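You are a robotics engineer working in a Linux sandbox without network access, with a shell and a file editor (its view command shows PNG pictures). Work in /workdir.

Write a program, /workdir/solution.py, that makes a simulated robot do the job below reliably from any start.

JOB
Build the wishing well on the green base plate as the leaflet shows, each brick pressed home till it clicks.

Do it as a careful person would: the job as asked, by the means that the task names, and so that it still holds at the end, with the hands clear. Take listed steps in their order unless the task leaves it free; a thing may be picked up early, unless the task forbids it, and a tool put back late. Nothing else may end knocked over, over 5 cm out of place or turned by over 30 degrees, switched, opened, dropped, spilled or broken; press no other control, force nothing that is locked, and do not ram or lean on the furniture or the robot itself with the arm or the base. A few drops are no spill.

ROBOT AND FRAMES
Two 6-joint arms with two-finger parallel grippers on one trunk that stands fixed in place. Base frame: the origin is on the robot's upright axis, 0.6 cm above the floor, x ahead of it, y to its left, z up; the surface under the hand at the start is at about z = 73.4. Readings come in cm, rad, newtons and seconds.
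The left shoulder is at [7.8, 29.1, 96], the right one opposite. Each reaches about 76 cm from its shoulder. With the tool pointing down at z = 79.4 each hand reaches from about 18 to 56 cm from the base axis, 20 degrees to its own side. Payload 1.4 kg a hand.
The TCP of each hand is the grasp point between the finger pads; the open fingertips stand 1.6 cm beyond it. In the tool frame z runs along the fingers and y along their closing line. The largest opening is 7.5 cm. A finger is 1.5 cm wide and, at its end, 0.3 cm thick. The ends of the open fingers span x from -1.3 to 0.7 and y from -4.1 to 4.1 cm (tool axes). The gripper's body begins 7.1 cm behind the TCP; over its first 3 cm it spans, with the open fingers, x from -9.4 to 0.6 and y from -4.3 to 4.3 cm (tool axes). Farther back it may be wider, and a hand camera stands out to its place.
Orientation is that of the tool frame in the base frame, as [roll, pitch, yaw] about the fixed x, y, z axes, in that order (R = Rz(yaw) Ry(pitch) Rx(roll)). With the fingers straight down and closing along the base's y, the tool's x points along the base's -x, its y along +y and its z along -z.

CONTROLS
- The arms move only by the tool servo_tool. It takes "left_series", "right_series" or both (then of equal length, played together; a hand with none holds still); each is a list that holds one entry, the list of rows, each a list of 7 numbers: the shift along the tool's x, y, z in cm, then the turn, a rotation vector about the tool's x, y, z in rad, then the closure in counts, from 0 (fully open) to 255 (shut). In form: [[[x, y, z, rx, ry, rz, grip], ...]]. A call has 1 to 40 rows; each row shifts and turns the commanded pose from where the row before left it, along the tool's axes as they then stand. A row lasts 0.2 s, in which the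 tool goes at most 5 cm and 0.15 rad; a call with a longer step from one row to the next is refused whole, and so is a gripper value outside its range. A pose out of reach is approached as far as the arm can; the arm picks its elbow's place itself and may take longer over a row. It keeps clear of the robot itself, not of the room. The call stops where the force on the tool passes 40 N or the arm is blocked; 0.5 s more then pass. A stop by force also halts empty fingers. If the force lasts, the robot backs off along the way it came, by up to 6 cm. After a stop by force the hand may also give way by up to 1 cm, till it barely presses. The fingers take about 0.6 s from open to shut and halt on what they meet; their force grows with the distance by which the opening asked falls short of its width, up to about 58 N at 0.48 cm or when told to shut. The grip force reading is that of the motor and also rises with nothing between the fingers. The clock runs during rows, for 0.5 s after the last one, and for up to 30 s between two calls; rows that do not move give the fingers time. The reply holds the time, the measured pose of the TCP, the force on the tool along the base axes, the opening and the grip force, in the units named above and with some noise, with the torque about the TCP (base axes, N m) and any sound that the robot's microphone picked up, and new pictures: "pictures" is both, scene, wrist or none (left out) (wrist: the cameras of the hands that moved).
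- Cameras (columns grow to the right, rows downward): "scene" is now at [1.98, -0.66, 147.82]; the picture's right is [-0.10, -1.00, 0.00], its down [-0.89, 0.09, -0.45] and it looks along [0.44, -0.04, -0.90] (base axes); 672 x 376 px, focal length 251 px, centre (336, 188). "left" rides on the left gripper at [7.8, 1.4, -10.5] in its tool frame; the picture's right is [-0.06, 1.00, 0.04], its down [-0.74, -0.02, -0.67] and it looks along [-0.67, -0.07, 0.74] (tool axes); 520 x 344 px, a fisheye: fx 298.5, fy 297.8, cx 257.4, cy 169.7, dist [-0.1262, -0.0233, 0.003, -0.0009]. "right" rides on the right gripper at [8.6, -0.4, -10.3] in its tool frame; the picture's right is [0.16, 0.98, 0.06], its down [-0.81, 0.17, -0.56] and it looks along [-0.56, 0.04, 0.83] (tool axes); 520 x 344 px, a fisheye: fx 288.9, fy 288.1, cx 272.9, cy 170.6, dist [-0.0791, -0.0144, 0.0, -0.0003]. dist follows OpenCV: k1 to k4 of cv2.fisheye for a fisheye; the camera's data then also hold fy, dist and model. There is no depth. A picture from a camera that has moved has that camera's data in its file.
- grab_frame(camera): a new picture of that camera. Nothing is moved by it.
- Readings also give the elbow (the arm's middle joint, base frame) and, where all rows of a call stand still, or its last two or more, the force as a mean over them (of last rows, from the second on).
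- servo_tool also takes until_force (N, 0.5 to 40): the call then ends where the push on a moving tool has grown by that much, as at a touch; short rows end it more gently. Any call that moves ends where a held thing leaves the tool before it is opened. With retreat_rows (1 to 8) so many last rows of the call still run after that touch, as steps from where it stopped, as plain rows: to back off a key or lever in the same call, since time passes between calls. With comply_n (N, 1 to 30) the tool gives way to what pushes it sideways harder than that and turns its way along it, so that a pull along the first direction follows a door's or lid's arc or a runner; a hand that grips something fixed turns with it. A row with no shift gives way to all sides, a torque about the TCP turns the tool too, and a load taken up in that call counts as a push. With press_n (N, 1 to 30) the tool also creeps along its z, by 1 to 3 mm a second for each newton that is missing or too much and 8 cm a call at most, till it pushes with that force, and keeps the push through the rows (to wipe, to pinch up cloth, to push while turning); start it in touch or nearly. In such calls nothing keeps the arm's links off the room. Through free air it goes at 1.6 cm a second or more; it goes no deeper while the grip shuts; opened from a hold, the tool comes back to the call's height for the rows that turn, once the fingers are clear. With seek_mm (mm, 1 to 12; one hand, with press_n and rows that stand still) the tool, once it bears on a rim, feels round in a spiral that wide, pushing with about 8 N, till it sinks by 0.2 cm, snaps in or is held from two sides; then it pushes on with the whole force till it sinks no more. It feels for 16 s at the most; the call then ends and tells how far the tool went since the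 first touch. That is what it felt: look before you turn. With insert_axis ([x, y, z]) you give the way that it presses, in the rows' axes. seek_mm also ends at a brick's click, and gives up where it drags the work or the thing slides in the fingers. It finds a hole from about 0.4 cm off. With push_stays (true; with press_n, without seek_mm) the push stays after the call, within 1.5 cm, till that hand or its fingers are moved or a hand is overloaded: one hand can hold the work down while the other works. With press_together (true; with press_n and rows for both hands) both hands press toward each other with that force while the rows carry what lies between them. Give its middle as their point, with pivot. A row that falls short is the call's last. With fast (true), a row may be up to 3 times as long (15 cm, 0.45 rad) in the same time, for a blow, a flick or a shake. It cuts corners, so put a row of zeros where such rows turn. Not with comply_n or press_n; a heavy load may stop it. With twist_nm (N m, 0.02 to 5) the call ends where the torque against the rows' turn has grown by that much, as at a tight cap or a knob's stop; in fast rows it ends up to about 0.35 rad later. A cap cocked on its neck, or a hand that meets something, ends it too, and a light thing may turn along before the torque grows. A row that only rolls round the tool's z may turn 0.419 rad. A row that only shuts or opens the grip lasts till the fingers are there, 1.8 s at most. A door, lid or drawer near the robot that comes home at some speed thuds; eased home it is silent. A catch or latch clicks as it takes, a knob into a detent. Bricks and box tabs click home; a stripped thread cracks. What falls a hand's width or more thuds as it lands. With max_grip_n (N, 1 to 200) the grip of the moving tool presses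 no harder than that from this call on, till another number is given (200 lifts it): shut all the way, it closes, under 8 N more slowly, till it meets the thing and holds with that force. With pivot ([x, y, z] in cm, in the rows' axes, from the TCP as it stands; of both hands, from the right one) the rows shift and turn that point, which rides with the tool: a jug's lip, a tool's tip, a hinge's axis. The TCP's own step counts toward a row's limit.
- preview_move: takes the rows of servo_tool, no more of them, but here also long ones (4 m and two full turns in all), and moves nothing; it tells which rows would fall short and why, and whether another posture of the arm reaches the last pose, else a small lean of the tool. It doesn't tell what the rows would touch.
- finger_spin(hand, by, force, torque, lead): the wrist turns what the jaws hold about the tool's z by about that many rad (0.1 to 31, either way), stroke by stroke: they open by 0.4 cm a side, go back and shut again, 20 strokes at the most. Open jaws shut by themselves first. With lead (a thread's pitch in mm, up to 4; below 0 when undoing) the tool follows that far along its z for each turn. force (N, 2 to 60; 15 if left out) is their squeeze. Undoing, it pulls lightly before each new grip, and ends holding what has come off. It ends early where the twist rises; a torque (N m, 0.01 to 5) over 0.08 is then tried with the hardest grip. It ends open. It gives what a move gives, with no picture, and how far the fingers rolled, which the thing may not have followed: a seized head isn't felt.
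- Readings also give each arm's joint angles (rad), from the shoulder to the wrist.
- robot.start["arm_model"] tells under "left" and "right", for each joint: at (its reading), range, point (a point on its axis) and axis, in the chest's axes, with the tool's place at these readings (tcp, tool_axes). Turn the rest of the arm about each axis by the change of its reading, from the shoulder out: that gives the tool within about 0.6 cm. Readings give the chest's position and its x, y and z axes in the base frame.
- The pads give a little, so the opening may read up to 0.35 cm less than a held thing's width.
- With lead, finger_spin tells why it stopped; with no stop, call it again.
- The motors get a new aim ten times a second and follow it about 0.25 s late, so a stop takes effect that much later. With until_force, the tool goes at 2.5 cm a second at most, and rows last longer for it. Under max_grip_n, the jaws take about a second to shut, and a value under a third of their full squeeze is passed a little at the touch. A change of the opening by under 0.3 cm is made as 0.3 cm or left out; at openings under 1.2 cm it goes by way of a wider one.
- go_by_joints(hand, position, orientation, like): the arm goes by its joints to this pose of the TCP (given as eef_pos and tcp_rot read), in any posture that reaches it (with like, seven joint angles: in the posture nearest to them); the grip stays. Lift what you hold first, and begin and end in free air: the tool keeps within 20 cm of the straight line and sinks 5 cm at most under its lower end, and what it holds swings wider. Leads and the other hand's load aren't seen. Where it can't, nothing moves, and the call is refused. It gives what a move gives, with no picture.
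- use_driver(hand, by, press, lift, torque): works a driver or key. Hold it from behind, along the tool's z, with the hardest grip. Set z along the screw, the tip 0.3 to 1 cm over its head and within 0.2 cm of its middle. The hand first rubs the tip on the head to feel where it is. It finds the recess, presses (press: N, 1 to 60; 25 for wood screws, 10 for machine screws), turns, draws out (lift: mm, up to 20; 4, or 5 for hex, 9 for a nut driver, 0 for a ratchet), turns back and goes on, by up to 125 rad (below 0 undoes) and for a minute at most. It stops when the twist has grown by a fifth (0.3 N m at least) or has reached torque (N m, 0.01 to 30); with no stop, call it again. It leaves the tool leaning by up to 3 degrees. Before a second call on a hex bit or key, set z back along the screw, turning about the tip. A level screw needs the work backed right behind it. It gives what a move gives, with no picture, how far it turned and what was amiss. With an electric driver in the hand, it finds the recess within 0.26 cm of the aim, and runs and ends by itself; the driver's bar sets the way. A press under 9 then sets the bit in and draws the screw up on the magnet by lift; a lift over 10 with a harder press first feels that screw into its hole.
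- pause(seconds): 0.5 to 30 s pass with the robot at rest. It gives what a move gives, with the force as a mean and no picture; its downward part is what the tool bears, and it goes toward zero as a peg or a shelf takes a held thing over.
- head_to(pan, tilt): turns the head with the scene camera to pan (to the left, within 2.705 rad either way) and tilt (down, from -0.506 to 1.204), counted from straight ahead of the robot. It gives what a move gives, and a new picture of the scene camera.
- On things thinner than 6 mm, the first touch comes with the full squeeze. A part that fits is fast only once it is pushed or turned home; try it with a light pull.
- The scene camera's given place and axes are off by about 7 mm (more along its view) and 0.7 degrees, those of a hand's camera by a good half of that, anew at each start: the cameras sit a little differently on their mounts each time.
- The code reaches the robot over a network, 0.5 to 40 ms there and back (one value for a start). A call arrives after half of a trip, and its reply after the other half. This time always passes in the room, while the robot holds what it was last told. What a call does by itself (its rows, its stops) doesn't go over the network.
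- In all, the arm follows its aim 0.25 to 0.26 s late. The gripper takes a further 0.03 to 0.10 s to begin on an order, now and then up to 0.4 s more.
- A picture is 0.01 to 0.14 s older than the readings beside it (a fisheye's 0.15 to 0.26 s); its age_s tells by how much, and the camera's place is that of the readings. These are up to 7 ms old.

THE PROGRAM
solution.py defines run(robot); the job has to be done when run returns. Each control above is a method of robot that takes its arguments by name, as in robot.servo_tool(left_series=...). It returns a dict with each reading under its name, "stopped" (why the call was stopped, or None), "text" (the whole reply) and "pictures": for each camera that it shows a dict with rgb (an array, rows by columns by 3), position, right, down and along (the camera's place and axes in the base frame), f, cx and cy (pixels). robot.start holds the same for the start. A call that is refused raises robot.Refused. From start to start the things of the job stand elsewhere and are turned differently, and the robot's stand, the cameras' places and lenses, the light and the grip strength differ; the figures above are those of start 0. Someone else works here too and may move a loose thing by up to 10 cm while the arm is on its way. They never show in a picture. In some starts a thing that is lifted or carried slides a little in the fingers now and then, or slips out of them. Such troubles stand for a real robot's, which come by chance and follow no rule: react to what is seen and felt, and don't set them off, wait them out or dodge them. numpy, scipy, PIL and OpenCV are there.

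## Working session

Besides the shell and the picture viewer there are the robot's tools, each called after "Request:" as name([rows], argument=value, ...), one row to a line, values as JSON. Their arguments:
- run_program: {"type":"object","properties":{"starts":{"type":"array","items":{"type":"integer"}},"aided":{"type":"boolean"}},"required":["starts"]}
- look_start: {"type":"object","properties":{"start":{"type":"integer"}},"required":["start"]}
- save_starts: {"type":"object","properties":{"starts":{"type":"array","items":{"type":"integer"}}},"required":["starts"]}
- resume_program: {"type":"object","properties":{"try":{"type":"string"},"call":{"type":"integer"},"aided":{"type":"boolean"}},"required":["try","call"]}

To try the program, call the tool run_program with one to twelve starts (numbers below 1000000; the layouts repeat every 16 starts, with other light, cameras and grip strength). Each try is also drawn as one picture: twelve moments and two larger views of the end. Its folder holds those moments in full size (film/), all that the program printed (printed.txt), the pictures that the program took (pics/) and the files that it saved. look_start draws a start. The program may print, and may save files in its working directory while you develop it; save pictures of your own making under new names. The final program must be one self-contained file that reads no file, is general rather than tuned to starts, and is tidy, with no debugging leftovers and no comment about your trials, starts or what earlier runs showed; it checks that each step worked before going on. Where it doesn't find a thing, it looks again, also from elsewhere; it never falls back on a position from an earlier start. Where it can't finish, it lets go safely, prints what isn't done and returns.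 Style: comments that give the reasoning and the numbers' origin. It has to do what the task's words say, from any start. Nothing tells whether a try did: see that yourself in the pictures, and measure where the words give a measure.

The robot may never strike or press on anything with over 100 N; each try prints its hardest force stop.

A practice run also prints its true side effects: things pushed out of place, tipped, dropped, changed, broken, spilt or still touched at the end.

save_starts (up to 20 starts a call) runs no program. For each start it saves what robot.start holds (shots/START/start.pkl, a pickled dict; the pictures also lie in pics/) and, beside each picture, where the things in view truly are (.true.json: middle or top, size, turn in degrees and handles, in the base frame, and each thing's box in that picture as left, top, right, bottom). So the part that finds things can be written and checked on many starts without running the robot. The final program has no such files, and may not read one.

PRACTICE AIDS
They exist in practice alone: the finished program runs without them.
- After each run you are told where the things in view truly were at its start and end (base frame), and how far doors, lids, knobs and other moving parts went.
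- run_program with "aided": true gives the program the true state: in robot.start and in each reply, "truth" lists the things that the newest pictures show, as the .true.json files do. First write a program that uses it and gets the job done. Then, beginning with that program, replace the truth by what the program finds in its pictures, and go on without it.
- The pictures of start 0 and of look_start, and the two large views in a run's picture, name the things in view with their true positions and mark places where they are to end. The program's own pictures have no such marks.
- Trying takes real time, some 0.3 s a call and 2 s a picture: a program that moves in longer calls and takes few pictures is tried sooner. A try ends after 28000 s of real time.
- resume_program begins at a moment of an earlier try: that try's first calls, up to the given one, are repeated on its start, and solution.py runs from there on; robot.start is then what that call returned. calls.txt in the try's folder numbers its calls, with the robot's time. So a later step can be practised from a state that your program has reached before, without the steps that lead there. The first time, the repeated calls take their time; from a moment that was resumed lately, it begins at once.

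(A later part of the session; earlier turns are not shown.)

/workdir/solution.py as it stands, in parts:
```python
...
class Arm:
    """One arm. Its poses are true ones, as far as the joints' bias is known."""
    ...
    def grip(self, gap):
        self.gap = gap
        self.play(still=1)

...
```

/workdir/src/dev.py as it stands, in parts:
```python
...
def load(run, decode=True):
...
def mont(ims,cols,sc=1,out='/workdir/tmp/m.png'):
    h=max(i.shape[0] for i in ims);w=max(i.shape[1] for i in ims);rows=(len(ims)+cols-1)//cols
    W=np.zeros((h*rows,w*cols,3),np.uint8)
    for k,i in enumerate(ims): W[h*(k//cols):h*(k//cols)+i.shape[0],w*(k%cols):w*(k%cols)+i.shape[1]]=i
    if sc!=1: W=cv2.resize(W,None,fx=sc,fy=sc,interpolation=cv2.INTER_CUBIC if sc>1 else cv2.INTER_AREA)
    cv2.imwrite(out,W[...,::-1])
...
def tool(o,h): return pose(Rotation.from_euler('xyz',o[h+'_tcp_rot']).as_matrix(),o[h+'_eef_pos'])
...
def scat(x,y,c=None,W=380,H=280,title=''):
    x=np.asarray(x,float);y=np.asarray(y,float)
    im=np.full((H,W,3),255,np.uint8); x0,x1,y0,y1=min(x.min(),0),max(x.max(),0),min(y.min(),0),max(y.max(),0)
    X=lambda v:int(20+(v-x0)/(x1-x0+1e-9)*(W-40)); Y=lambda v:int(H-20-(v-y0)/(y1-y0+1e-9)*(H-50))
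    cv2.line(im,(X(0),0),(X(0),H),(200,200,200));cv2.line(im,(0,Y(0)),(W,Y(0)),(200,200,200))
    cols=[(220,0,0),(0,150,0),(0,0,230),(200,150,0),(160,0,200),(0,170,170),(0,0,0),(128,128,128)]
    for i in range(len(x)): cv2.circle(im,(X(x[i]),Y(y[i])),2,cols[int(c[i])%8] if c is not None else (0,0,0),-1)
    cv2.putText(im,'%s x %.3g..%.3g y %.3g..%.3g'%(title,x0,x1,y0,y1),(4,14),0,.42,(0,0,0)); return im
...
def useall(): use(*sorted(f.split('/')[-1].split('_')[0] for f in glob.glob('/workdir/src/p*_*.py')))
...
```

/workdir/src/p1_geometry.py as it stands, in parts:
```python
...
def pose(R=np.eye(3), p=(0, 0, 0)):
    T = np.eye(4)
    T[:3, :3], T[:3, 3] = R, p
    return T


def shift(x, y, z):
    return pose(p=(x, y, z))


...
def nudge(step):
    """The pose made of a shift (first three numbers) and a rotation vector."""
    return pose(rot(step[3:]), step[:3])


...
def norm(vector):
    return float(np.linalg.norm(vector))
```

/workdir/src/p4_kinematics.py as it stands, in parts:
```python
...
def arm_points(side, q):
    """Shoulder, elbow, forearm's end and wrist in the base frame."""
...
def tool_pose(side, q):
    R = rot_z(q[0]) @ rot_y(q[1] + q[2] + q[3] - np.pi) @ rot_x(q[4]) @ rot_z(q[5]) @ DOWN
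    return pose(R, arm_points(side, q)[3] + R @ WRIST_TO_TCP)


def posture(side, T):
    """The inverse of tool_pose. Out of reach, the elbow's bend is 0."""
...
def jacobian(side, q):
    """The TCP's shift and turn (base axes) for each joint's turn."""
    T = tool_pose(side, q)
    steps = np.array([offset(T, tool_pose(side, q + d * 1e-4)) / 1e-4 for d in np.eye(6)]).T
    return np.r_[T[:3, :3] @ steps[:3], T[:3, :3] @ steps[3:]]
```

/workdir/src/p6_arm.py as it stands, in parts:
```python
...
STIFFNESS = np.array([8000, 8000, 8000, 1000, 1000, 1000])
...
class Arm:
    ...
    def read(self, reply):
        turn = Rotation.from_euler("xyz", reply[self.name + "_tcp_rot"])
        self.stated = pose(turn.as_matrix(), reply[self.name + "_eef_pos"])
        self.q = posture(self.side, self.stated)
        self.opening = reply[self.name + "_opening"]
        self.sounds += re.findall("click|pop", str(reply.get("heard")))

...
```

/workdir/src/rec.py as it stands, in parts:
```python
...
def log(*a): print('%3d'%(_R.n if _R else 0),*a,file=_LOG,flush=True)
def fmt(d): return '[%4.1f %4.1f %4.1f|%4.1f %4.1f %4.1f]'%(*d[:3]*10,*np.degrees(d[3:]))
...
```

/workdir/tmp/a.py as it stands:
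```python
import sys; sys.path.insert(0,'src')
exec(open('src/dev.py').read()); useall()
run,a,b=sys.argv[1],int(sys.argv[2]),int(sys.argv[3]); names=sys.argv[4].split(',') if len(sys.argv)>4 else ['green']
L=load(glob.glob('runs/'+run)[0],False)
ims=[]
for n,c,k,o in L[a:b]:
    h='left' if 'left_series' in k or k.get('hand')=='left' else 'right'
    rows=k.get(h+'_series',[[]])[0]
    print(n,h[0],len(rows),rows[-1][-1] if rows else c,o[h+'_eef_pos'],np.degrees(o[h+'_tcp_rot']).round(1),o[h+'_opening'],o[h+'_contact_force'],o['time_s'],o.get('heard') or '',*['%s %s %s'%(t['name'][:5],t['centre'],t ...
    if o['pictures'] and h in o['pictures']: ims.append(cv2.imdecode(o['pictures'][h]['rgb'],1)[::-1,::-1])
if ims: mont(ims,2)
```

```bash
cd /workdir; python tmp/a.py 014_start11 60 77 tile; python tmp/a.py 014_start0 39 58 tile; cat src/p4_kinematics.py
```

```text
60 r 4 85 [49.89, -6.5, 77.07] [-179.6    6.9 -130.5] 5.0 [2.3, 0.8, -0.1] 198.7  blue  [50.0, -7.1, 73.9] 139.0
61 r 1 85 [49.83, -6.52, 76.91] [-179.7    6.8 -130.6] 5.0 [1.0, 0.5, 0.5] 199.4  blue  [50.0, -7.1, 73.9] 139.0
62 r 1 85 [49.46, -6.38, 75.99] [ 180.     5.5 -129.9] 5.0 [-2.1, -1.6, -0.5] 200.1  blue  [50.0, -7.1, 73.9] 139.0
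63 r 2 85 [50.09, -6.4, 75.33] [-179.4    6.2 -130.5] 5.0 [-7.6, -4.0, 1.7] 201.2  blue  [50.0, -7.1, 73.9] 139.0
64 r 2 85 [49.98, -6.11, 75.35] [-179.2    6.6 -130.1] 4.99 [4.9, 2.2, 6.4] 202.1  blue  [50.0, -7.1, 73.9] 139.0
65 r 2 85 [50.0, -6.17, 75.43] [-179.2    6.7 -130.3] 5.0 [0.4, 1.0, 0.6] 203.0  blue  [50.0, -7.1, 73.9] 139.0
66 r 1 85 [50.01, -6.17, 75.43] [-179.2    6.7 -130.2] 5.0 [1.3, 1.5, -0.2] 203.7  blue  [50.0, -7.1, 73.9] 139.0
67 r 2 85 [49.31, -6.86, 75.43] [-179.5    4.9 -130.8] 5.0 [-1.6, -1.1, 0.3] 204.7  blue  [50.0, -7.1, 73.9] 139.0
68 r 2 85 [50.29, -6.29, 76.12] [-178.5    7.2 -130.3] 5.0 [6.4, 3.9, -2.3] 205.8  blue  [50.0, -7.1, 73.9] 139.0
69 r 3 85 [49.53, -6.5, 75.39] [-179.2    5.8 -130.2] 5.0 [2.8, 1.8, -0.2] 206.9  blue  [50.0, -7.1, 73.9] 139.0
70 r 1 255 [49.47, -6.6, 75.37] [-179.4    5.6 -130.4] 3.08 [1.3, 1.7, 1.2] 208.3  blue  [49.8, -7.0, 73.9] 140.0
71 r 2 255 [49.24, -6.71, 77.87] [-179.6    5.3 -130.4] 3.08 [3.6, 1.5, -1.4] 209.3  blue  [49.6, -7.1, 76.3] 140.0
72 r 1 255 [49.25, -6.72, 77.85] [-179.6    5.3 -130.4] 3.08 [1.9, 0.8, -0.7] 210.0  blue  [49.6, -7.1, 76.3] 140.0
73 r 10 255 [41.49, 3.15, 77.69] [ 178.7    7.1 -162.7] 3.08 [3.0, 1.5, -1.3] 212.6  blue  [42.2, 2.4, 76.1] 107.0
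74 r 1 255 [41.49, 3.15, 77.69] [ 178.7    7.1 -162.7] 3.08 [1.5, 1.1, -0.7] 213.3  blue  [42.2, 2.4, 76.1] 107.0
75 r 2 255 [41.52, 3.25, 76.88] [ 178.6    6.4 -162.5] 3.08 [0.7, 0.5, 0.9] 214.4  blue  [42.2, 2.5, 75.3] 107.0
76 r 1 255 [41.51, 3.24, 76.85] [ 178.6    6.4 -162.5] 3.08 [-1.5, -1.5, 0.1] 215.1  blue  [42.2, 2.5, 75.3] 107.0
39 r 1 87 [46.87, -25.86, 77.28] [-179.7   -3.1 -178.3] 4.89 [0.0, 0.4, 1.1] 134.4  blue  [46.9, -25.9, 74.2] 93.0
40 r 2 87 [46.6, -25.91, 76.33] [ 180.    -3.5 -178.9] 4.89 [-5.0, -0.6, 1.0] 135.4  blue  [46.9, -25.9, 74.2] 93.0
41 r 1 87 [46.68, -25.75, 75.6] [-180.    -3.5 -178.5] 4.89 [-1.7, -0.3, 0.2] 136.1  blue  [46.9, -25.9, 74.2] 93.0
42 r 1 87 [46.66, -25.87, 75.58] [ 180.    -3.5 -178.6] 4.89 [1.5, 1.1, 4.4] 136.8  blue  [46.9, -25.9, 74.2] 93.0
43 r 2 87 [46.69, -25.77, 75.66] [-180.    -3.5 -178.5] 4.89 [4.3, 0.7, 0.0] 137.7  blue  [46.9, -25.9, 74.2] 93.0
44 r 1 87 [46.66, -25.83, 75.61] [-180.    -3.5 -178.5] 4.89 [0.5, 0.6, 1.3] 138.4  blue  [46.9, -25.9, 74.2] 93.0
45 r 1 87 [46.56, -25.95, 75.82] [-179.9   -4.4 -178.9] 4.89 [0.6, 0.1, -0.5] 139.2  blue  [46.9, -25.9, 74.2] 93.0
46 r 1 255 [46.65, -25.92, 75.81] [-179.8   -4.4 -178.9] 3.06 [3.4, -0.1, 0.5] 140.1  blue  [47.0, -25.8, 74.3] 93.0
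47 r 2 255 [46.48, -25.82, 78.42] [-179.8   -5.1 -178.9] 3.06 [0.3, 0.1, -1.4] 141.1  blue  [46.8, -25.8, 76.8] 93.0
48 r 1 255 [46.5, -25.85, 78.4] [-179.8   -5.1 -178.9] 3.06 [-0.2, 0.1, -0.2] 141.8  blue  [46.8, -25.8, 76.8] 93.0
49 r 10 255 [39.63, -12.42, 78.33] [-179.4   -2.9 -168.4] 3.06 [4.4, 1.3, -1.6] 144.3  blue  [40.0, -12.1, 76.7] 103.0
50 r 1 255 [39.61, -12.45, 78.31] [-179.5   -3.  -168.5] 3.06 [1.8, 0.1, -0.3] 145.1  blue  [40.0, -12.1, 76.7] 103.0
51 r 2 255 [39.5, -12.45, 77.28] [-179.5   -3.6 -168.4] 3.06 [1.6, 0.1, -0.8] 146.2  blue  [39.8, -12.1, 75.7] 104.0
52 r 1 255 [39.49, -12.36, 77.27] [-179.5   -3.6 -168.3] 3.06 [-0.1, -0.8, -0.3] 146.9  blue  [39.8, -12.1, 75.7] 104.0
53 r 1 255 [39.64, -12.32, 76.81] [-179.8   -3.3 -168.1] 3.06 [-0.1, -0.2, 3.5] 147.9  blue  [40.0, -12.0, 75.3] 104.0
54 r 1 255 [39.61, -12.29, 76.81] [-179.6   -3.3 -168. ] 3.06 [-3.4, -1.2, 3.3] 148.7  blue  [40.0, -12.0, 75.3] 104.0
55 r 1 255 [39.66, -12.36, 76.83] [-179.6   -3.3 -168.2] 3.06 [-0.9, -0.7, 2.8] 149.4  blue  [40.0, -12.0, 75.3] 104.0
56 r 2 255 [39.6, -12.45, 76.86] [-179.6   -3.4 -168.2] 3.06 [-2.4, -0.7, 2.3] 150.6  blue  [40.0, -12.0, 75.3] 104.0
57 r 2 255 [39.55, -12.49, 76.86] [-179.7   -3.4 -168.4] 3.06 [0.4, -0.3, 3.9] 151.5  blue  [39.9, -12.0, 75.3] 104.0
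# --------------------------------------------------------------------------------------
# The arms' geometry (from arm_model)
# --------------------------------------------------------------------------------------

# A posture is six angles: the base's turn, the upper arm's lean, the elbow's bend, and the
# wrist's pitch, sideways lean and roll.
UPPER_ARM, FOREARM, SHOULDER_OUT, WRIST_LINK = 26.4, 25.224, 2.0, 7.4
WRIST_TO_TCP = np.array([4.4, 0.0, 16.63])
LOWEST = np.array([-2.5, -1.5, 0.15, -1.28, -1.5, -2.05])
HIGHEST = np.array([2.5, 2.0, 2.8, 1.77, 1.5, 2.05])


def arm_base(side):
    return np.array([6.0, 30.0 * side, 96.0])


def arm_points(side, q):
    """Shoulder, elbow, forearm's end and wrist in the base frame."""
    leans = np.cumsum(q[1:4])
    lengths = np.array([UPPER_ARM, FOREARM, WRIST_LINK])
    out = SHOULDER_OUT + np.r_[0, np.cumsum(lengths * np.sin(leans))]
    up = np.r_[0, np.cumsum(lengths * np.cos(leans))]
    return arm_base(side) + np.c_[out * np.cos(q[0]), out * np.sin(q[0]), up]


def tool_pose(side, q):
    R = rot_z(q[0]) @ rot_y(q[1] + q[2] + q[3] - np.pi) @ rot_x(q[4]) @ rot_z(q[5]) @ DOWN
    return pose(R, arm_points(side, q)[3] + R @ WRIST_TO_TCP)


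def posture(side, T):
    """The inverse of tool_pose. Out of reach, the elbow's bend is 0."""
    wrist = T[:3, 3] - T[:3, :3] @ WRIST_TO_TCP - arm_base(side)
    turn = np.arctan2(wrist[1], wrist[0])
    M = rot_z(-turn) @ T[:3, :3] @ DOWN
    pitch = np.arctan2(M[0, 2], M[2, 2])
    out = np.hypot(wrist[0], wrist[1]) - SHOULDER_OUT + WRIST_LINK * np.sin(pitch)
    up = wrist[2] + WRIST_LINK * np.cos(pitch)
    stretch = (out ** 2 + up ** 2 - UPPER_ARM ** 2 - FOREARM ** 2) / (2 * UPPER_ARM * FOREARM)
    bend = np.arccos(min(1, max(-1, stretch)))
    lean = np.arctan2(out, up) - np.arctan2(FOREARM * np.sin(bend),
                                            UPPER_ARM + FOREARM * np.cos(bend))
    return np.array([turn, lean, bend, pitch + np.pi - lean - bend,
                     -np.arcsin(M[1, 2]), np.arctan2(M[1, 0], M[1, 1])])


def leeway(q):
    """How far the posture is from the nearest end of a joint's range."""
    return min((q - LOWEST).min(), (HIGHEST - q).min())


def jacobian(side, q):
    """The TCP's shift and turn (base axes) for each joint's turn."""
    T = tool_pose(side, q)
    steps = np.array([offset(T, tool_pose(side, q + d * 1e-4)) / 1e-4 for d in np.eye(6)]).T
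    return np.r_[T[:3, :3] @ steps[:3], T[:3, :3] @ steps[3:]]
```

```bash
cd /workdir; cat > tmp/lag.py <<'E'
import sys
exec(open('src/dev.py').read()); useall()
ims=[]
def aims(run):
    L=load(run,False); A={h:tool(L[0][3],h) for h in('left','right')}; out=[]
    for (n0,c0,k0,o0),(n,c,k,o) in zip(L,L[1:]):
        if c=='go_by_joints': A[k['hand']]=pose(Rotation.from_euler('xyz',k['orientation']).as_matrix(),k['position'])
        if c!='servo_tool': continue
        h='left' if 'left_series' in k else 'right'; s=1 if h=='left' else -1
        a0=posture(s,A[h])
        for r in k[h+'_series'][0]: A[h]=A[h]@nudge(np.array(r[:6]))
        if o['stopped']: A[h]=tool(o,h); continue
        out.append((n,h,a0,posture(s,A[h]),posture(s,tool(o0,h)),posture(s,tool(o,h)),len(k[h+'_series'][0]),o[h+'_contact_force']))
    return out
if __name__=='__main__':
  for run in sys.argv[1:]:
    D=[d for d in aims('runs/'+run) if abs(d[7][2])<3]
    for j in range(6):
        x=[np.clip(d[5][j]-d[4][j],-.04,.04)*1000 for d in D]; y=[np.clip(d[3][j]-d[5][j],-.03,.03)*1000 for d in D]
        ims.append(scat(x,y,[(d[1]=='left')*2+(norm(d[3]-d[2])<1e-6) for d in D],W=260,H=220,title='j%d'%j))
  mont(ims,6)
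E
python tmp/lag.py 014_start11 014_start0 013_start25 012_start8
```

```text
(no output)
```

View /workdir/tmp/m.png

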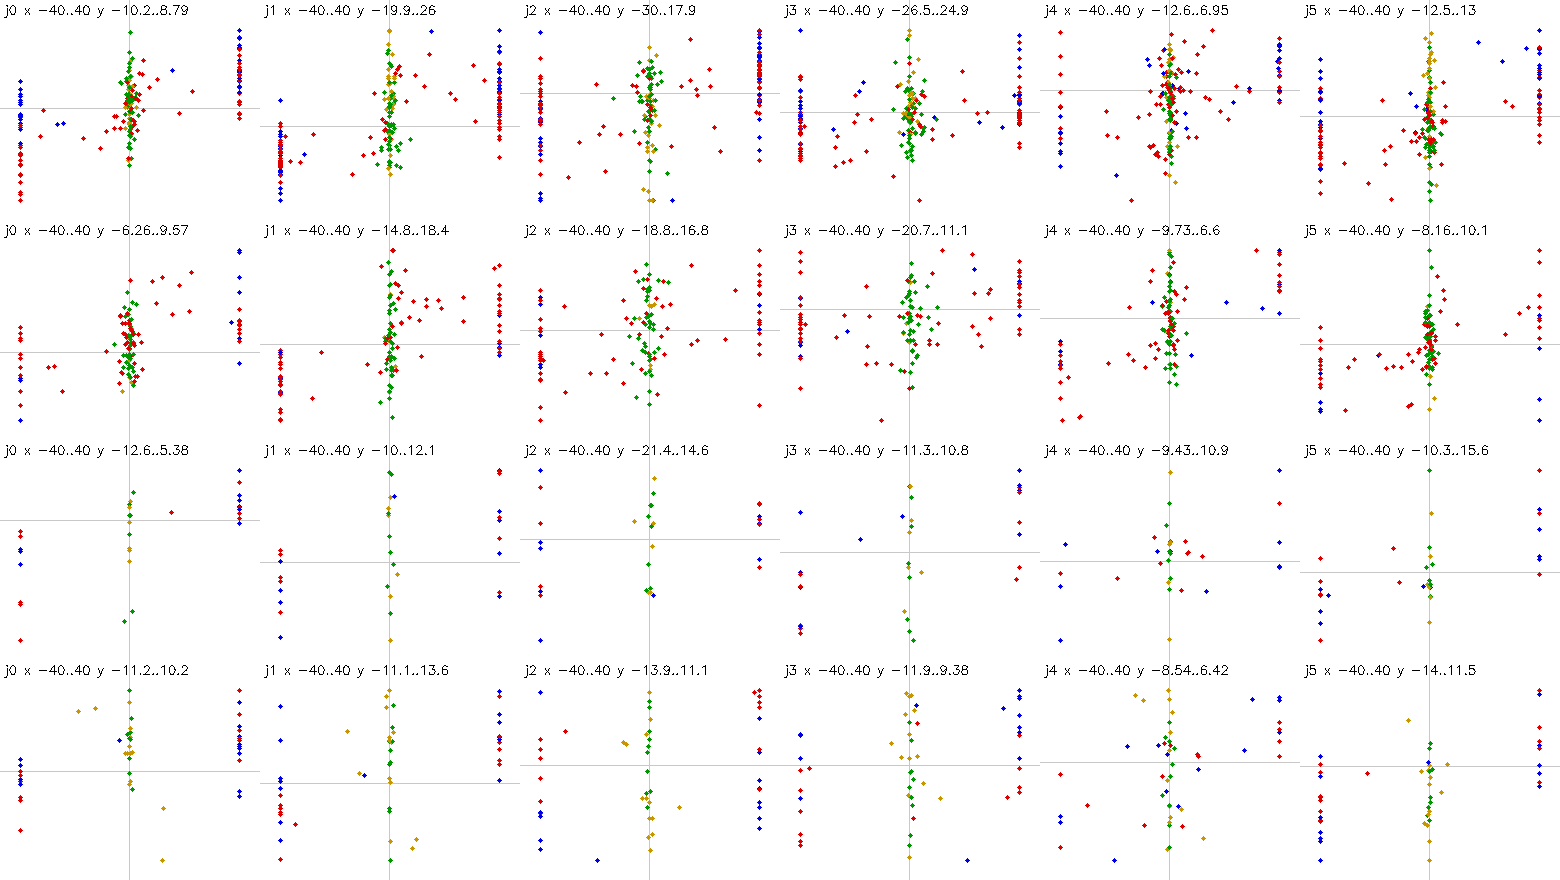

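```bash
cd /workdir; cat > tmp/lag2.py <<'E'
__name__='x'; exec(open('tmp/lag.py').read())
for run,h in (('014_start11','right'),('014_start0','right'),('014_start11','left')):
    s=1 if h=='left' else -1
    A=[d for d in aims('runs/'+run) if d[1]==h]
    print(run,h)
    if h=='right':
      for d in A:
        if (58<=d[0]<=78 and '11' in run) or (38<=d[0]<=53 and '11' not in run): print(d[0],d[6],'daim',((d[3]-d[2])*1000).round(),'dq',((d[5]-d[4])*1000).round(),'lag',((d[3]-d[5])*1000).round())
    D=[d for d in A if abs(d[7][2])<3 and norm(d[3]-d[2])>1e-6]
    S=[d for d in A if norm(d[3]-d[2])<1e-6]
    print(' still motion rms',np.std([(d[5]-d[4])*1000 for d in S],0))
    for j in range(6):
        E=[d for d in D if abs(d[5][j]-d[4][j])>.006]
        X=np.array([[np.sign(d[5][j]-d[4][j]),1,*d[5]] for d in E]); y=np.array([(d[3][j]-d[5][j])*1000 for d in E])
        c=np.linalg.lstsq(X,y,rcond=None)[0]; print(' j',j,len(E),c.round(1),'res %.1f of %.1f'%(np.std(y-X@c),y.std()))
E
python tmp/lag2.py
```

```text
014_start11 right
58 10 daim [ 380.  326. -215. -185.   35.  413.] dq [ 375.  314. -198. -189.   29.  412.] lag [  2.  17. -19.   6.  -0.   6.]
59 1 daim [0. 0. 0. 0. 0. 0.] dq [ 3.  0.  0. -1. -0. -0.] lag [ -1.  16. -19.   7.  -0.   6.]
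60 4 daim [  6.  59.  29. -89.  -5.  -2.] dq [  3.  58.  26. -91.   0.   4.] lag [  2.  17. -16.  10.  -5.  -1.]
61 1 daim [0. 0. 0. 0. 0. 0.] dq [-0.  0.  6. -5.  0. -2.] lag [  2.  17. -23.  15.  -5.   1.]
62 1 daim [  8.  30. -31.  16.  -6.   6.] dq [  7.  34. -30.  19.  -2.   6.] lag [  2.  12. -24.  12. -10.   2.]
63 2 daim [ -8.  18.  -6. -32.  -4. -12.] dq [ -5.  22. -18. -19.  -7.  -7.] lag [ -1.   9. -11.  -1.  -7.  -4.]
64 2 daim [  6.  11.  33. -16.   5.   8.] dq [  6. -11.  20. -17.  -0.   0.] lag [-1. 30.  2.  0. -2.  3.]
65 2 daim [ -0. -27.  -9.   3.  -0.  -6.] dq [-1. -6.  8. -5. -0. -2.] lag [  0.   9. -15.   8.  -2.  -0.]
66 1 daim [0. 0. 0. 0. 0. 0.] dq [-0.  1. -1.  1.  0.  1.] lag [  0.   8. -14.   7.  -2.  -1.]
67 2 daim [ -6. -26.  38.  16. -10.  -6.] dq [ -4. -10.  22.  20.  -6.  -5.] lag [-2. -8.  2.  4. -6. -2.]
68 2 daim [  6.  -2. -28. -18.   4.   8.] dq [  2.  -7. -17. -20.  -3.   6.] lag [ 3. -3. -9.  5.  1. -1.]
69 3 daim [-2. 20. 23. 10.  4. -4.] dq [ 3.  4. 23. -0.  4.  0.] lag [-2. 14. -9. 15.  0. -5.]
70 1 daim [0. 0. 0. 0. 0. 0.] dq [-2.  2. -2.  5.  1. -2.] lag [-1. 12. -7. 10. -1. -3.]
71 2 daim [  1. -54. -31.  71.   1.   3.] dq [ -0. -43. -16.  64.   2.   1.] lag [  0.   1. -22.  16.  -2.  -1.]
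72 1 daim [0. 0. 0. 0. 0. 0.] dq [-0.  0. -0. -0.  0.  0.] lag [  1.   0. -22.  17.  -2.  -1.]
73 10 daim [ 209.  -87.  178. -126.  -58. -771.] dq [ 209.  -87.  175. -121.  -56. -768.] lag [  1.  -0. -19.  11.  -5.  -4.]
74 1 daim [0. 0. 0. 0. 0. 0.] dq [0. 0. 0. 0. 0. 0.] lag [  1.  -0. -19.  11.  -5.  -4.]
75 2 daim [ -1.  47. -21.  -1.  12.   8.] dq [ -1.  30. -26.   5.   7.   4.] lag [  1.  16. -14.   5.  -0.  -1.]
76 1 daim [0. 0. 0. 0. 0. 0.] dq [-0. -0.  2. -2.  0.  0.] lag [  1.  17. -16.   6.  -0.  -1.]
77 1 daim [ -5.  17.  -6. -12.   7.   5.] dq [ -2.  15. -11.   0.   1.   0.] lag [ -1.  19. -11.  -6.   6.   4.]
78 2 daim [  1.  -2.  20.   0. -10.  -4.] dq [-0. -5.  9. -8. -1.  0.] lag [ 0. 22. -1.  3. -3. -0.]
 still motion rms [1.09 1.76 2.79 2.65 0.62 1.19]
 j 0 50 [  2.7 -34.3   3.8   8.6  12.2  10.5 -12.9   0.3] res 2.1 of 4.6
 j 1 71 [ 6.4 11.1 -0.6  1.8 -4.4 -6.4 52.3 -1.7] res 4.6 of 9.0
 j 2 73 [  2.2 -21.1   0.5  -3.6  11.7   6.7 -55.5   2.6] res 6.4 of 10.0
 j 3 70 [  1.5  47.8  -0.2 -19.8 -25.2  -5.6  41.3  -0.1] res 5.6 of 8.1
 j 4 39 [ 2.3 18.2 -5.7 -4.4 -5.9 -7.6 17.5 -0.9] res 2.4 of 4.2
 j 5 51 [  2.1   4.3  -1.2  -1.   -3.1  -0.7 -21.    3. ] res 3.1 of 5.0
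014_start0 right
38 5 daim [  -3.   55.   64. -118.    5.    1.] dq [   2.   58.   57. -112.    0.   -2.] lag [ -3.  -1.  17. -15.   4.  -0.]
39 1 daim [0. 0. 0. 0. 0. 0.] dq [-1. -1.  7. -3.  0.  1.] lag [ -2.   1.  10. -11.   3.  -1.]
40 2 daim [ -5.  21.   5. -14.   5.  -7.] dq [ -4.  13.  17. -24.   6.  -6.] lag [-3.  9. -2. -1.  3. -2.]
41 1 daim [  8.  18.  -9. -15.   1.  12.] dq [  4.  18.  -3. -15.  -0.   3.] lag [ 1.  9. -8. -1.  4.  7.]
42 1 daim [ -7.  14.   9. -18.   0.   0.] dq [-3. -1.  3. -2.  1.  1.] lag [ -3.  24.  -2. -18.   3.   6.]
43 2 daim [  3. -23.  -2.  20.  -3.  -4.] dq [ 3.  0. -4.  4. -1. -1.] lag [-2.  1. -1. -1.  2.  3.]
44 1 daim [0. 0. 0. 0. 0. 0.] dq [-1. -0.  3. -3. -0.  1.] lag [-1.  2. -4.  1.  2.  2.]
45 1 daim [ -4.  15. -27.  32.  -1.  -6.] dq [ -3.   8. -22.  29.   0.  -4.] lag [-2.  8. -9.  4.  0. -1.]
46 1 daim [0. 0. 0. 0. 0. 0.] dq [ 1.  4. -8.  4. -2. -1.] lag [-3.  4. -1.  0.  2.  1.]
47 2 daim [  3. -58. -25.  79.  -2.  -1.] dq [  2. -40. -31.  83.   1.  -2.] lag [ -2. -13.   5.  -4.  -1.   2.]
48 1 daim [0. 0. 0. 0. 0. 0.] dq [-1.  1. -1.  0. -0.  1.] lag [ -1. -14.   6.  -4.  -1.   1.]
49 10 daim [ 362. -139.  270. -162.   -2. -180.] dq [ 359. -149.  275. -164.   -1. -176.] lag [ 2. -4.  2. -1. -2. -2.]
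50 1 daim [0. 0. 0. 0. 0. 0.] dq [-2.  1.  0.  1.  2. -0.] lag [ 3. -5.  1. -2. -5. -2.]
51 2 daim [  4.  41.  -7. -20.   5.   5.] dq [  0.  27.  -1. -15.   3.   2.] lag [ 7.  9. -5. -7. -2.  1.]
52 1 daim [0. 0. 0. 0. 0. 0.] dq [ 2.  1. -2.  1.  0. -0.] lag [ 4.  8. -3. -8. -2.  1.]
53 1 daim [ -2.  16.   2. -17.   9.   8.] dq [ -2.   9.   2. -18.   3.   5.] lag [ 4. 15. -3. -7.  3.  5.]
 still motion rms [1.31 1.13 2.5  2.64 1.43 0.98]
 j 0 31 [  2.4  -5.9  -0.9   4.4   4.   -0.2 -10.5   0.5] res 1.8 of 3.1
 j 1 47 [  7.4 -18.8   1.    4.1   9.5   3.6 -22.9   2.8] res 4.0 of 8.0
 j 2 49 [  3.8 -18.8  -3.7  10.8   7.3   2.4  28.7  -4.4] res 6.8 of 8.1
 j 3 56 [ 1.6 -9.7  5.3 -4.5 -0.1  8.8 -0.1  0.5] res 5.8 of 6.5
 j 4 29 [ 3.8 11.5 -0.7 -8.1 -7.5  2.  15.  -0.3] res 2.7 of 5.1
 j 5 34 [ 3.3  5.1  2.2 -4.4 -2.4  1.   4.8  0. ] res 2.3 of 4.0
014_start11 left
 still motion rms [0.72 0.92 1.28 1.49 0.9  1.02]
 j 0 37 [  2.5  21.9   1.   -7.   -7.9  -4.6 -12.4   0.6] res 1.9 of 3.5
 j 1 38 [  5.7  31.5  -4.5  -8.5 -14.5  -5.1  -8.5   5. ] res 4.2 of 12.5
 j 2 38 [  1.3 -51.    5.2   5.   25.3   8.7   6.6  -7.1] res 7.8 of 15.9
 j 3 37 [  1.   19.2   3.4   6.5 -11.4  -4.3 -16.4   2.4] res 5.3 of 8.1
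 j 4 27 [  3.   55.4  -4.8 -23.9 -20.1 -13.    6.9  -4.9] res 1.8 of 4.5
 j 5 35 [  3.6 -41.4   1.9  17.4  15.4  11.6  42.7   0.7] res 2.8 of 5.2
```

```bash
cd /workdir; cat > tmp/lag3.py <<'E'
__name__='x'; exec(open('tmp/lag.py').read())
ims=[]
for run,h in (('014_start11','right'),('014_start0','right'),('014_start11','left')):
    s=1 if h=='left' else -1
    L=load('runs/'+run,False)
    A=[d for d in aims('runs/'+run) if d[1]==h]
    R=[]
    for d in A:
        o=L[d[0]][3]; w=np.r_[o[h+'_contact_force'],np.array(o[h+'_torque'])*100]
        t=-jacobian(s,d[5]).T@w/STIFFNESS
        T0=tool_pose(s,d[5]+t*[1,1,1,0,0,0]); T1=tool_pose(s,d[3])
        R.append([d[0],*((d[3]-d[5]-t)*1000),*t*1000, *(arm_points(s,d[3])[2]-arm_points(s,d[5]+t)[2])*10])
        if 58<=d[0]<=78 and '11' in run and h=='right': print(np.round(R[-1]), o[h+'_joint angles'])
    R=np.array(R)
    for j in (1,2,3,13,14,15): ims.append(scat(R[:,0],np.clip(R[:,j],-30,30),W=260,H=200,title='j%d'%j))
mont(ims,6)
E
python tmp/lag3.py
```

```text
[  58.    4.    6.  -35. -107.    4.    6.   -1.   10.   16.  113.   -5.    0.    1.    2.    6.] [0.504, 1.115, 0.0, 0.801, 1.119, 1.536, -0.347]
[ 59.  -0.  15. -19.  17.  -5.   2.  -0.   1.  -0.  -9.   5.   4.   2.   1.  -3.] [0.506, 1.115, 0.0, 0.801, 1.119, 1.534, -0.349]
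[ 60.  -0.  12. -24. -46. -11.   7.   2.   5.   8.  56.   6.  -8.   2.   1.   0.] [0.511, 1.175, 0.0, 0.827, 1.026, 1.536, -0.351]
[ 61.   1.  11. -28.  -9.  -6.   3.   0.   5.   5.  24.   1.  -2.   1.   2.   1.] [0.51, 1.175, 0.0, 0.833, 1.023, 1.536, -0.351]
[ 62.  -0.  21. -13.  71. -12.  -3.   3.  -9. -11. -59.   2.   5.   1.   1.  -7.] [0.518, 1.208, 0.0, 0.803, 1.04, 1.538, -0.356]
[  63.   -1.   20.   14.  204.   -5.  -18.   -0.  -11.  -26. -205.   -2.   15.    0.   -0.  -13.] [0.513, 1.23, 0.0, 0.782, 1.025, 1.543, -0.351]
[  64.   -3.  -21.  -36. -112.   -1.   13.    2.   51.   37.  112.   -1.  -10.    3.   -0.   19.] [0.518, 1.22, 0.0, 0.805, 1.004, 1.543, -0.349]
[ 65.   4.   4. -19.  -8.  13.  -6.  -4.   5.   4.  16. -15.   6.  -0.   2.   3.] [0.517, 1.215, 0.0, 0.812, 1.0, 1.543, -0.349]
[ 66.   5.   5. -19. -32.  14.  -4.  -4.   3.   6.  39. -16.   3.  -0.   3.   2.] [0.517, 1.215, 0.0, 0.812, 1.0, 1.543, -0.349]
[ 67.  -3.  -6.   8.  45.  -5.   0.   1.  -2.  -6. -42.  -2.  -3.   0.  -2.   1.] [0.515, 1.203, 0.0, 0.836, 1.018, 1.55, -0.344]
[  68.    5.   -7.  -29. -174.   11.   11.   -3.    4.   20.  179.  -10.  -12.   -0.    3.   11.] [0.515, 1.197, 0.0, 0.819, 0.998, 1.552, -0.349]
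[ 69.  -0.   6. -22. -70.   7.   3.  -2.   8.  12.  85.  -6.  -8.   1.   1.   3.] [0.518, 1.201, 0.0, 0.841, 1.0, 1.55, -0.347]
[ 70.   5.   0. -18. -32.  13.  -6.  -5.  12.  10.  42. -14.   3.  -0.   3.   4.] [0.517, 1.201, 0.0, 0.843, 1.002, 1.548, -0.347]
[ 71.  -2.  -0. -32. -84.  -4.   8.   2.   1.  10. 100.   2.  -8.   2.  -0.   8.] [0.517, 1.161, 0.0, 0.822, 1.068, 1.546, -0.347]
[ 72.  -0.  -0. -27. -35.  -3.   5.   1.   1.   5.  51.   1.  -6.   1.   0.   7.] [0.517, 1.162, 0.0, 0.822, 1.068, 1.546, -0.349]
[ 73.  -5.   0. -27. -68. -21.  -4.   6.  -0.   9.  79.  16.   0.   3.  -1.   7.] [0.724, 1.075, 0.0, 0.995, 0.949, 1.6, 0.421]
[ 74.  -1.   0. -24. -33.  -9.  -8.   2.  -0.   5.  44.   4.   5.   1.   1.   6.] [0.724, 1.075, 0.0, 0.995, 0.949, 1.6, 0.421]
[ 75.   0.  10. -19. -11.  -0.  -6.   1.   7.   5.  16.   0.   5.   1.   1.   0.] [0.724, 1.107, 0.0, 0.97, 0.953, 1.593, 0.415]
[ 76.   1.  21.  -8.  57.   0.   4.   0.  -4.  -8. -51.  -1.  -5.   1.   1.  -8.] [0.724, 1.107, 0.0, 0.969, 0.953, 1.595, 0.415]
[  77.    3.   35.   15.  160.   14.   12.   -4.  -16.  -26. -166.   -8.   -8.   -0.    2.  -21.] [0.723, 1.119, 0.0, 0.962, 0.951, 1.593, 0.415]
[  78.    0.   -9.  -30. -119.   -1.  -13.   -0.   31.   29.  122.   -2.   13.    1.    1.   11.] [0.723, 1.115, 0.0, 0.969, 0.946, 1.595, 0.415]
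```

View /workdir/tmp/m.png

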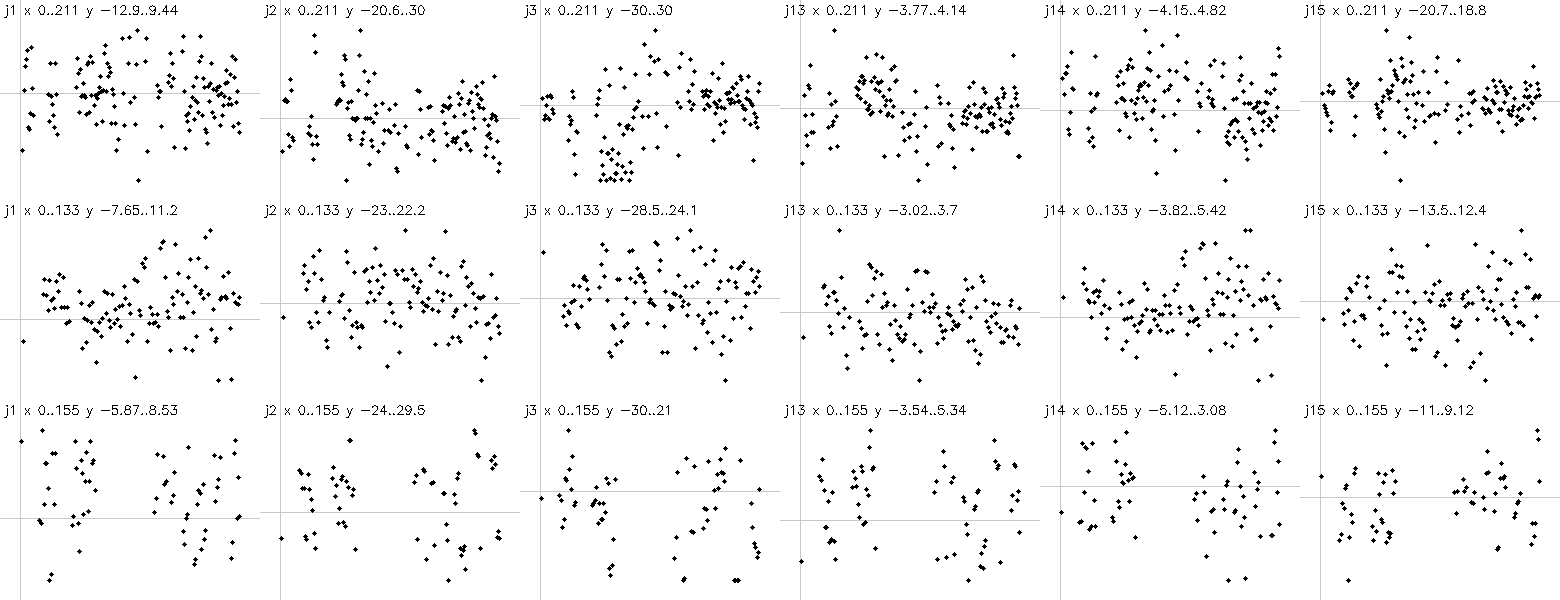

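```bash
cd /workdir; cat > tmp/lag4.py <<'E'
__name__='x'; exec(open('tmp/lag.py').read())
for run,h in (('014_start11','right'),('014_start0','right'),('014_start11','left'),('013_start25','right'),('012_start8','left')):
    s=1 if h=='left' else -1
    D=[d for d in aims('runs/'+run) if d[1]==h and abs(d[7][2])<3 and norm(d[3]-d[2])>1e-6]
    M=np.array([abs(d[5]-d[4])>.008 for d in D])
    def err(x):
        E=shift(30,0,95)@nudge(x[:6])@shift(-30,0,-95)
        return np.array([(posture(s,E@tool_pose(s,d[3]))-d[5])*1000-np.sign(d[5]-d[4])*x[6:12]-(x[12:] if len(x)>12 else 0) for d in D])*M
    for n in (12,18):
        f=least_squares(lambda x:err(x).ravel(),np.zeros(n)+1e-3,loss='soft_l1',f_scale=4)
        print(run,h,fmt(f.x[:6]),f.x[6:].round(1),np.sqrt((err(f.x)**2).sum(0)/M.sum(0)).round(1))
E
python tmp/lag4.py
```

```text
014_start11 right [-1.3 -0.4  0.2| 0.0  0.3  0.2] [3.1 6.3 3.  3.2 2.2 3.2] [2.2 4.4 6.5 6.3 2.5 3.6]
014_start11 right [ 2.9 -3.8 -0.1| 0.0  0.3 -0.7] [  3.2   6.3   2.7   3.2   2.2   3.3 -14.2  -0.3   1.2  -1.   -0.9  -0. ] [2.2 4.5 6.5 6.2 2.5 3.6]
014_start0 right [ 0.2 -0.4 -0.0|-0.0  0.1 -0.1] [2.2 6.9 4.1 2.6 4.8 2.8] [2.  4.3 7.3 5.9 2.4 2.5]
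014_start0 right [-4.1  2.6 -0.7|-0.1  0.0  0.8] [ 2.1  6.9  3.9  2.5  4.8  2.7 14.2  0.5 -0.4 -0.9 -2.   1.6] [2.  4.3 7.2 5.9 2.4 2.4]
014_start11 left [-3.0  0.9 -0.7| 0.1  0.2 -0.3] [3.3 6.7 1.9 1.4 4.7 3.7] [1.9 4.3 7.4 5.2 2.8 3.4]
014_start11 left [-7.8 -2.4 -2.8| 0.1  0.3 -1.2] [  4.    5.6   0.    1.4   4.8   4.2 -14.1   0.2  10.9  -8.9  -0.3  -0.4] [2.1 4.2 6.6 5.1 2.9 3.3]
013_start25 right [-0.4  1.4  0.9|-0.0 -0.0 -0.0] [4.6 5.6 3.9 4.8 2.2 6.3] [3.3 4.1 5.3 3.6 2.5 4.6]
013_start25 right [ 0.7  1.0  4.2| 0.0 -0.2 -0.2] [  4.7   6.4   6.7   4.9   2.1   7.2  -2.6  -3.7 -10.4  11.2   2.8   1.2] [3.4 3.  4.9 3.  1.1 4.9]
012_start8 left [-0.5 -0.7 -0.5| 0.1 -0.1  0.1] [3.4 6.3 4.8 2.5 4.4 4.7] [2.3 4.9 7.5 6.  2.8 3.6]
012_start8 left [ 3.4  2.0  3.0| 0.1 -0.2  0.8] [  3.2   7.2   4.8   2.4   4.3   4.7  11.5  -2.2 -12.7  14.3   1.1  -0. ] [2.2 4.7 6.2 5.4 3.  3.4]
```

```bash
cd /workdir; cat > tmp/lag5.py <<'E'
__name__='x'; exec(open('tmp/lag.py').read())
runs=[r for r in sorted(glob.glob('runs/0*')) if int(r[5:8])>=8]
DD=[]
for run in runs:
  try: A=aims(run)
  except Exception as e: print(run,e); continue
  for h in('left','right'):
    s=1 if h=='left' else -1
    D=[(d,jacobian(s,d[5])[:3]) for d in A if d[1]==h and norm(d[3]-d[2])>1e-6]
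    DD.append(D)
F=np.array([3,6.5,3.5,2.5,3.5,3.5])*1e-3
for f in (0,0.7,1,1.3):
  for g in (0,0.15,.3,.5,.75,1):
    E=[]
    for D in DD:
        sag=np.zeros(6); last=True
        for d,J in D:
            dq=d[5]-d[4]; lag=d[3]-d[5]
            free=abs(d[7][2])<2.2 and abs((J@lag)[2])<.8
            if free:
                r=lag-np.sign(dq)*F*f-sag; m=abs(dq)>.003
                r=np.where(m,r,(lag-sag)-np.clip(lag-sag,-F*f,F*f))
                if norm(J@dq)<1.5 and last: E.append(J@r)
                sag=sag+g*r
            last=free
    E=np.array(E)*10; print(f,g,len(E),np.sqrt((E**2).mean(0)).round(2),np.percentile(np.hypot(E[:,0],E[:,1]),[50,90]).round(2))
E
python tmp/lag5.py
```

```text
0 0 323 [1.53 1.29 2.83] [1.55 3.09]
0 0.15 323 [1.3  1.12 2.64] [1.27 2.68]
0 0.3 323 [1.32 1.11 2.71] [1.24 2.62]
0 0.5 323 [1.34 1.11 2.81] [1.28 2.57]
0 0.75 323 [1.39 1.14 2.98] [1.35 2.83]
0 1 323 [1.5  1.22 3.24] [1.43 3.05]
0.7 0 323 [1.19 0.98 1.77] [1.17 2.45]
0.7 0.15 323 [0.97 0.8  1.61] [0.97 1.96]
0.7 0.3 323 [0.98 0.79 1.62] [0.99 1.94]
0.7 0.5 323 [0.99 0.79 1.66] [0.95 1.94]
0.7 0.75 323 [1.02 0.82 1.74] [0.95 2.05]
0.7 1 323 [1.1  0.87 1.88] [1.01 2.12]
1 0 323 [1.22 1.01 1.64] [1.15 2.55]
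1 0.15 323 [1.01 0.84 1.45] [0.98 2.  ]
1 0.3 323 [1.03 0.84 1.45] [0.97 2.06]
1 0.5 323 [1.05 0.86 1.49] [0.98 2.19]
1 0.75 323 [1.11 0.91 1.56] [1.01 2.38]
1 1 323 [1.22 0.98 1.68] [1.12 2.55]
1.3 0 323 [1.36 1.12 1.77] [1.32 2.68]
1.3 0.15 323 [1.14 0.98 1.52] [1.1  2.38]
1.3 0.3 323 [1.17 0.99 1.52] [1.13 2.43]
1.3 0.5 323 [1.22 1.01 1.57] [1.14 2.53]
1.3 0.75 323 [1.33 1.09 1.67] [1.24 2.8 ]
1.3 1 323 [1.47 1.19 1.82] [1.29 3.1 ]
```

```bash
cd /workdir; cat mk.sh; cat > tmp/t1.py <<'E'
def run(robot):
    a=Arm(robot,'right',-1); a.gap=0
    a.adrift=False
    def st(w): log(w,a.opening,robot.last['right_grasp_force'],a.stated[:3,3],robot.last['time_s'],[t['centre'] for t in robot.last['truth'] if 'green' in t['name']])
    for g in (3.12,0,3.18,0,3.24,0,3.18):
        a.grip(g); st(g)
    for i in range(3):
        robot.servo_tool(right_series=[[[0,0,-0.5,0,0,0,int(round(255*(1-a.gap/7.5)))]]]); a.read(robot.last); st('up')
E
cat src/p[1-6]_*.py tmp/t1.py > solution.py; sed -n '1,/^_ST=/p' src/rec.py >> solution.py; sed -n '/^_run=run/,$p' src/rec.py >> solution.py
```

```text
cd /workdir; cat src/p[1-9a-z]_*.py src/rec.py > solution.py; python -c "
import ast;ast.parse(open('solution.py').read())"; python -m pyflakes solution.py 2>/dev/null | head
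```

Request:
resume_program(try="014_start0", call=64, aided=true)

```text
start 0: the program crashed; ended at 158 s after 0 calls; force stops 0; side effects: well is still touched; picture: runs/015_start0/film.png
truly, at the start (base frame, cm): green base plate middle [39.9, -12.0, 74.4], turned 104.0 degrees; blue two-by-two building tile middle [46.9, -25.9, 74.2], turned 93.0 degrees; grey two-by-six brick middle [39.0, -46.3, 75.1], turned 16.0 degrees; grey two-by-six brick middle [39.0, 10.8, 75.1], turned -143.0 degrees; grey two-by-two brick middle [52.5, -23.0, 75.1], turned 155.0 degrees; grey two-by-two brick middle [42.6, 7.0, 75.1], turned 121.0 degrees; white round brick middle [49.4, -3.3, 75.1], turned -71.0 degrees; white round brick middle [23.6, 13.5, 74.6], turned 141.0 degrees; pink round brick middle [53.5, -30.9, 75.1], turned 161.0 degrees; pink round brick middle [31.0, 20.2, 75.1], turned 69.0 degrees; brown two-by-six building plate middle [34.7, -25.7, 74.4], turned 142.0 degrees; purple two-by-two brick middle [49.1, 11.2, 75.1], turned -43.0 degrees; purple two-by-two sloped brick middle [35.6, 0.2, 75.1], turned 19.0 degrees; purple two-by-two sloped brick middle [50.8, 17.6, 75.1], turned -24.0 degrees; purple two-by-two sloped brick middle [24.1, 26.2, 74.6], turned 130.0 degrees; purple two-by-two sloped brick middle [43.8, 31.9, 74.6], turned -135.0 degrees
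truly, at the end (base frame, cm): green base plate middle [39.5, -12.2, 74.4], turned 104.0 degrees; blue two-by-two building tile middle [39.5, -12.2, 74.9], turned 104.0 degrees; grey two-by-six brick middle [39.0, -46.3, 75.1], turned 16.0 degrees; grey two-by-six brick middle [39.0, 10.8, 75.1], turned -143.0 degrees; grey two-by-two brick middle [52.5, -23.0, 75.1], turned 155.0 degrees; grey two-by-two brick middle [42.6, 7.0, 75.1], turned 121.0 degrees; white round brick middle [49.4, -3.3, 75.1], turned -71.0 degrees; white round brick middle [23.6, 13.5, 74.6], turned 141.0 degrees; pink round brick middle [53.5, -30.9, 75.1], turned 161.0 degrees; pink round brick middle [31.0, 20.2, 75.1], turned 69.0 degrees; brown two-by-six building plate middle [34.7, -25.7, 74.4], turned 142.0 degrees; purple two-by-two brick middle [49.1, 11.2, 75.1], turned -43.0 degrees; purple two-by-two sloped brick middle [35.6, 0.2, 75.1], turned 19.0 degrees; purple two-by-two sloped brick middle [50.8, 17.6, 75.1], turned -24.0 degrees; purple two-by-two sloped brick middle [24.1, 26.2, 74.6], turned 130.0 degrees; purple two-by-two sloped brick middle [43.8, 31.9, 74.6], turned -135.0 degrees
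Traceback (most recent call last):
  File "solution.py", line 938, in run
    _run(_R); log('END sim %.0f s cpu %.0f s real %.0f s'%(_R.last['time_s'],_tm.process_time(),_tm.time()-t))
    ~~~~^^^^
  File "solution.py", line 904, in run
    a=Arm(robot,'right',-1); a.gap=0
  File "solution.py", line 781, in __init__
    picture = robot.start["pictures"][name]
              ~~~~~~~~~~~~~~~~~~~~~~~^^^^^^
KeyError: 'right'
```

```bash
cd /workdir; cat runs/015*/exp.txt
```

```text
(no output)
```

```bash
cd /workdir; sed -i 's/    a.adrift=False/    p=tool_tip(a.pose)\n    for f in (9,16,5,1): a.push(-f*UP,p,still=1)/' tmp/t1.py
cat src/p[1-6]_*.py tmp/t1.py > solution.py; sed -n '1,/^_ST=/p' src/rec.py >> solution.py; sed -n '/^_run=run/,$p' src/rec.py >> solution.py
```

```text
(no output)
```

Request:
resume_program(try="014_start0", call=60, aided=true)

```text
start 0: the program ran to its end; ended at 170 s after 14 calls; force stops 0; side effects: well is still touched; picture: runs/016_start0/film.png
truly, at the start (base frame, cm): green base plate middle [39.9, -12.0, 74.4], turned 104.0 degrees; blue two-by-two building tile middle [46.9, -25.9, 74.2], turned 93.0 degrees; grey two-by-six brick middle [39.0, -46.3, 75.1], turned 16.0 degrees; grey two-by-six brick middle [39.0, 10.8, 75.1], turned -143.0 degrees; grey two-by-two brick middle [52.5, -23.0, 75.1], turned 155.0 degrees; grey two-by-two brick middle [42.6, 7.0, 75.1], turned 121.0 degrees; white round brick middle [49.4, -3.3, 75.1], turned -71.0 degrees; white round brick middle [23.6, 13.5, 74.6], turned 141.0 degrees; pink round brick middle [53.5, -30.9, 75.1], turned 161.0 degrees; pink round brick middle [31.0, 20.2, 75.1], turned 69.0 degrees; brown two-by-six building plate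 middle [34.7, -25.7, 74.4], turned 142.0 degrees; purple two-by-two brick middle [49.1, 11.2, 75.1], turned -43.0 degrees; purple two-by-two sloped brick middle [35.6, 0.2, 75.1], turned 19.0 degrees; purple two-by-two sloped brick middle [50.8, 17.6, 75.1], turned -24.0 degrees; purple two-by-two sloped brick middle [24.1, 26.2, 74.6], turned 130.0 degrees; purple two-by-two sloped brick middle [43.8, 31.9, 74.6], turned -135.0 degrees
truly, at the end (base frame, cm): green base plate middle [39.2, -12.4, 74.5], turned 104.0 degrees; blue two-by-two building tile middle [39.2, -12.4, 75.0], turned 104.0 degrees; grey two-by-six brick middle [39.0, -46.3, 75.1], turned 16.0 degrees; grey two-by-six brick middle [39.0, 10.8, 75.1], turned -143.0 degrees; grey two-by-two brick middle [52.5, -23.0, 75.1], turned 155.0 degrees; grey two-by-two brick middle [42.6, 7.0, 75.1], turned 121.0 degrees; white round brick middle [49.4, -3.3, 75.1], turned -71.0 degrees; white round brick middle [23.6, 13.5, 74.6], turned 141.0 degrees; pink round brick middle [53.5, -30.9, 75.1], turned 161.0 degrees; pink round brick middle [31.0, 20.2, 75.1], turned 69.0 degrees; brown two-by-six building plate middle [34.7, -25.7, 74.4], turned 142.0 degrees; purple two-by-two brick middle [49.1, 11.2, 75.1], turned -43.0 degrees; purple two-by-two sloped brick middle [35.6, 0.2, 75.1], turned 19.0 degrees; purple two-by-two sloped brick middle [50.8, 17.6, 75.1], turned -24.0 degrees; purple two-by-two sloped brick middle [24.1, 26.2, 74.6], turned 130.0 degrees; purple two-by-two sloped brick middle [43.8, 31.9, 74.6], turned -135.0 degrees
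```

```bash
cd /workdir; cat runs/016*/exp.txt
```

```text
  2       !  heard: click
  5 3.12 3.15 8.5 [ 39.24 -12.67  76.44] 160.8 [[39.5, -12.2, 74.4]]
  6 0 3.06 55.4 [ 39.24 -12.66  76.43] 162.3 [[39.5, -12.2, 74.4]]
  7 3.18 3.15 9.0 [ 39.24 -12.67  76.43] 163.5 [[39.5, -12.2, 74.4]]
  8 0 3.06 58.3 [ 39.25 -12.67  76.43] 164.2 [[39.5, -12.2, 74.4]]
  9 3.24 3.15 9.1 [ 39.25 -12.66  76.41] 165.4 [[39.5, -12.2, 74.4]]
 10 0 3.06 55.6 [ 39.25 -12.66  76.41] 166.4 [[39.5, -12.2, 74.4]]
 11 3.18 3.15 9.1 [ 39.25 -12.66  76.41] 167.6 [[39.5, -12.2, 74.4]]
 12 up 3.15 8.7 [ 39.21 -12.67  76.45] 168.3 [[39.5, -12.2, 74.4]]
 13 up 3.15 8.8 [ 39.19 -12.72  76.46] 169.0 [[39.5, -12.2, 74.4]]
 14 up 3.15 9.3 [ 38.91 -12.82  76.58] 169.8 [[39.2, -12.4, 74.5]]
 14 END sim 170 s cpu 0 s real 54 s
```

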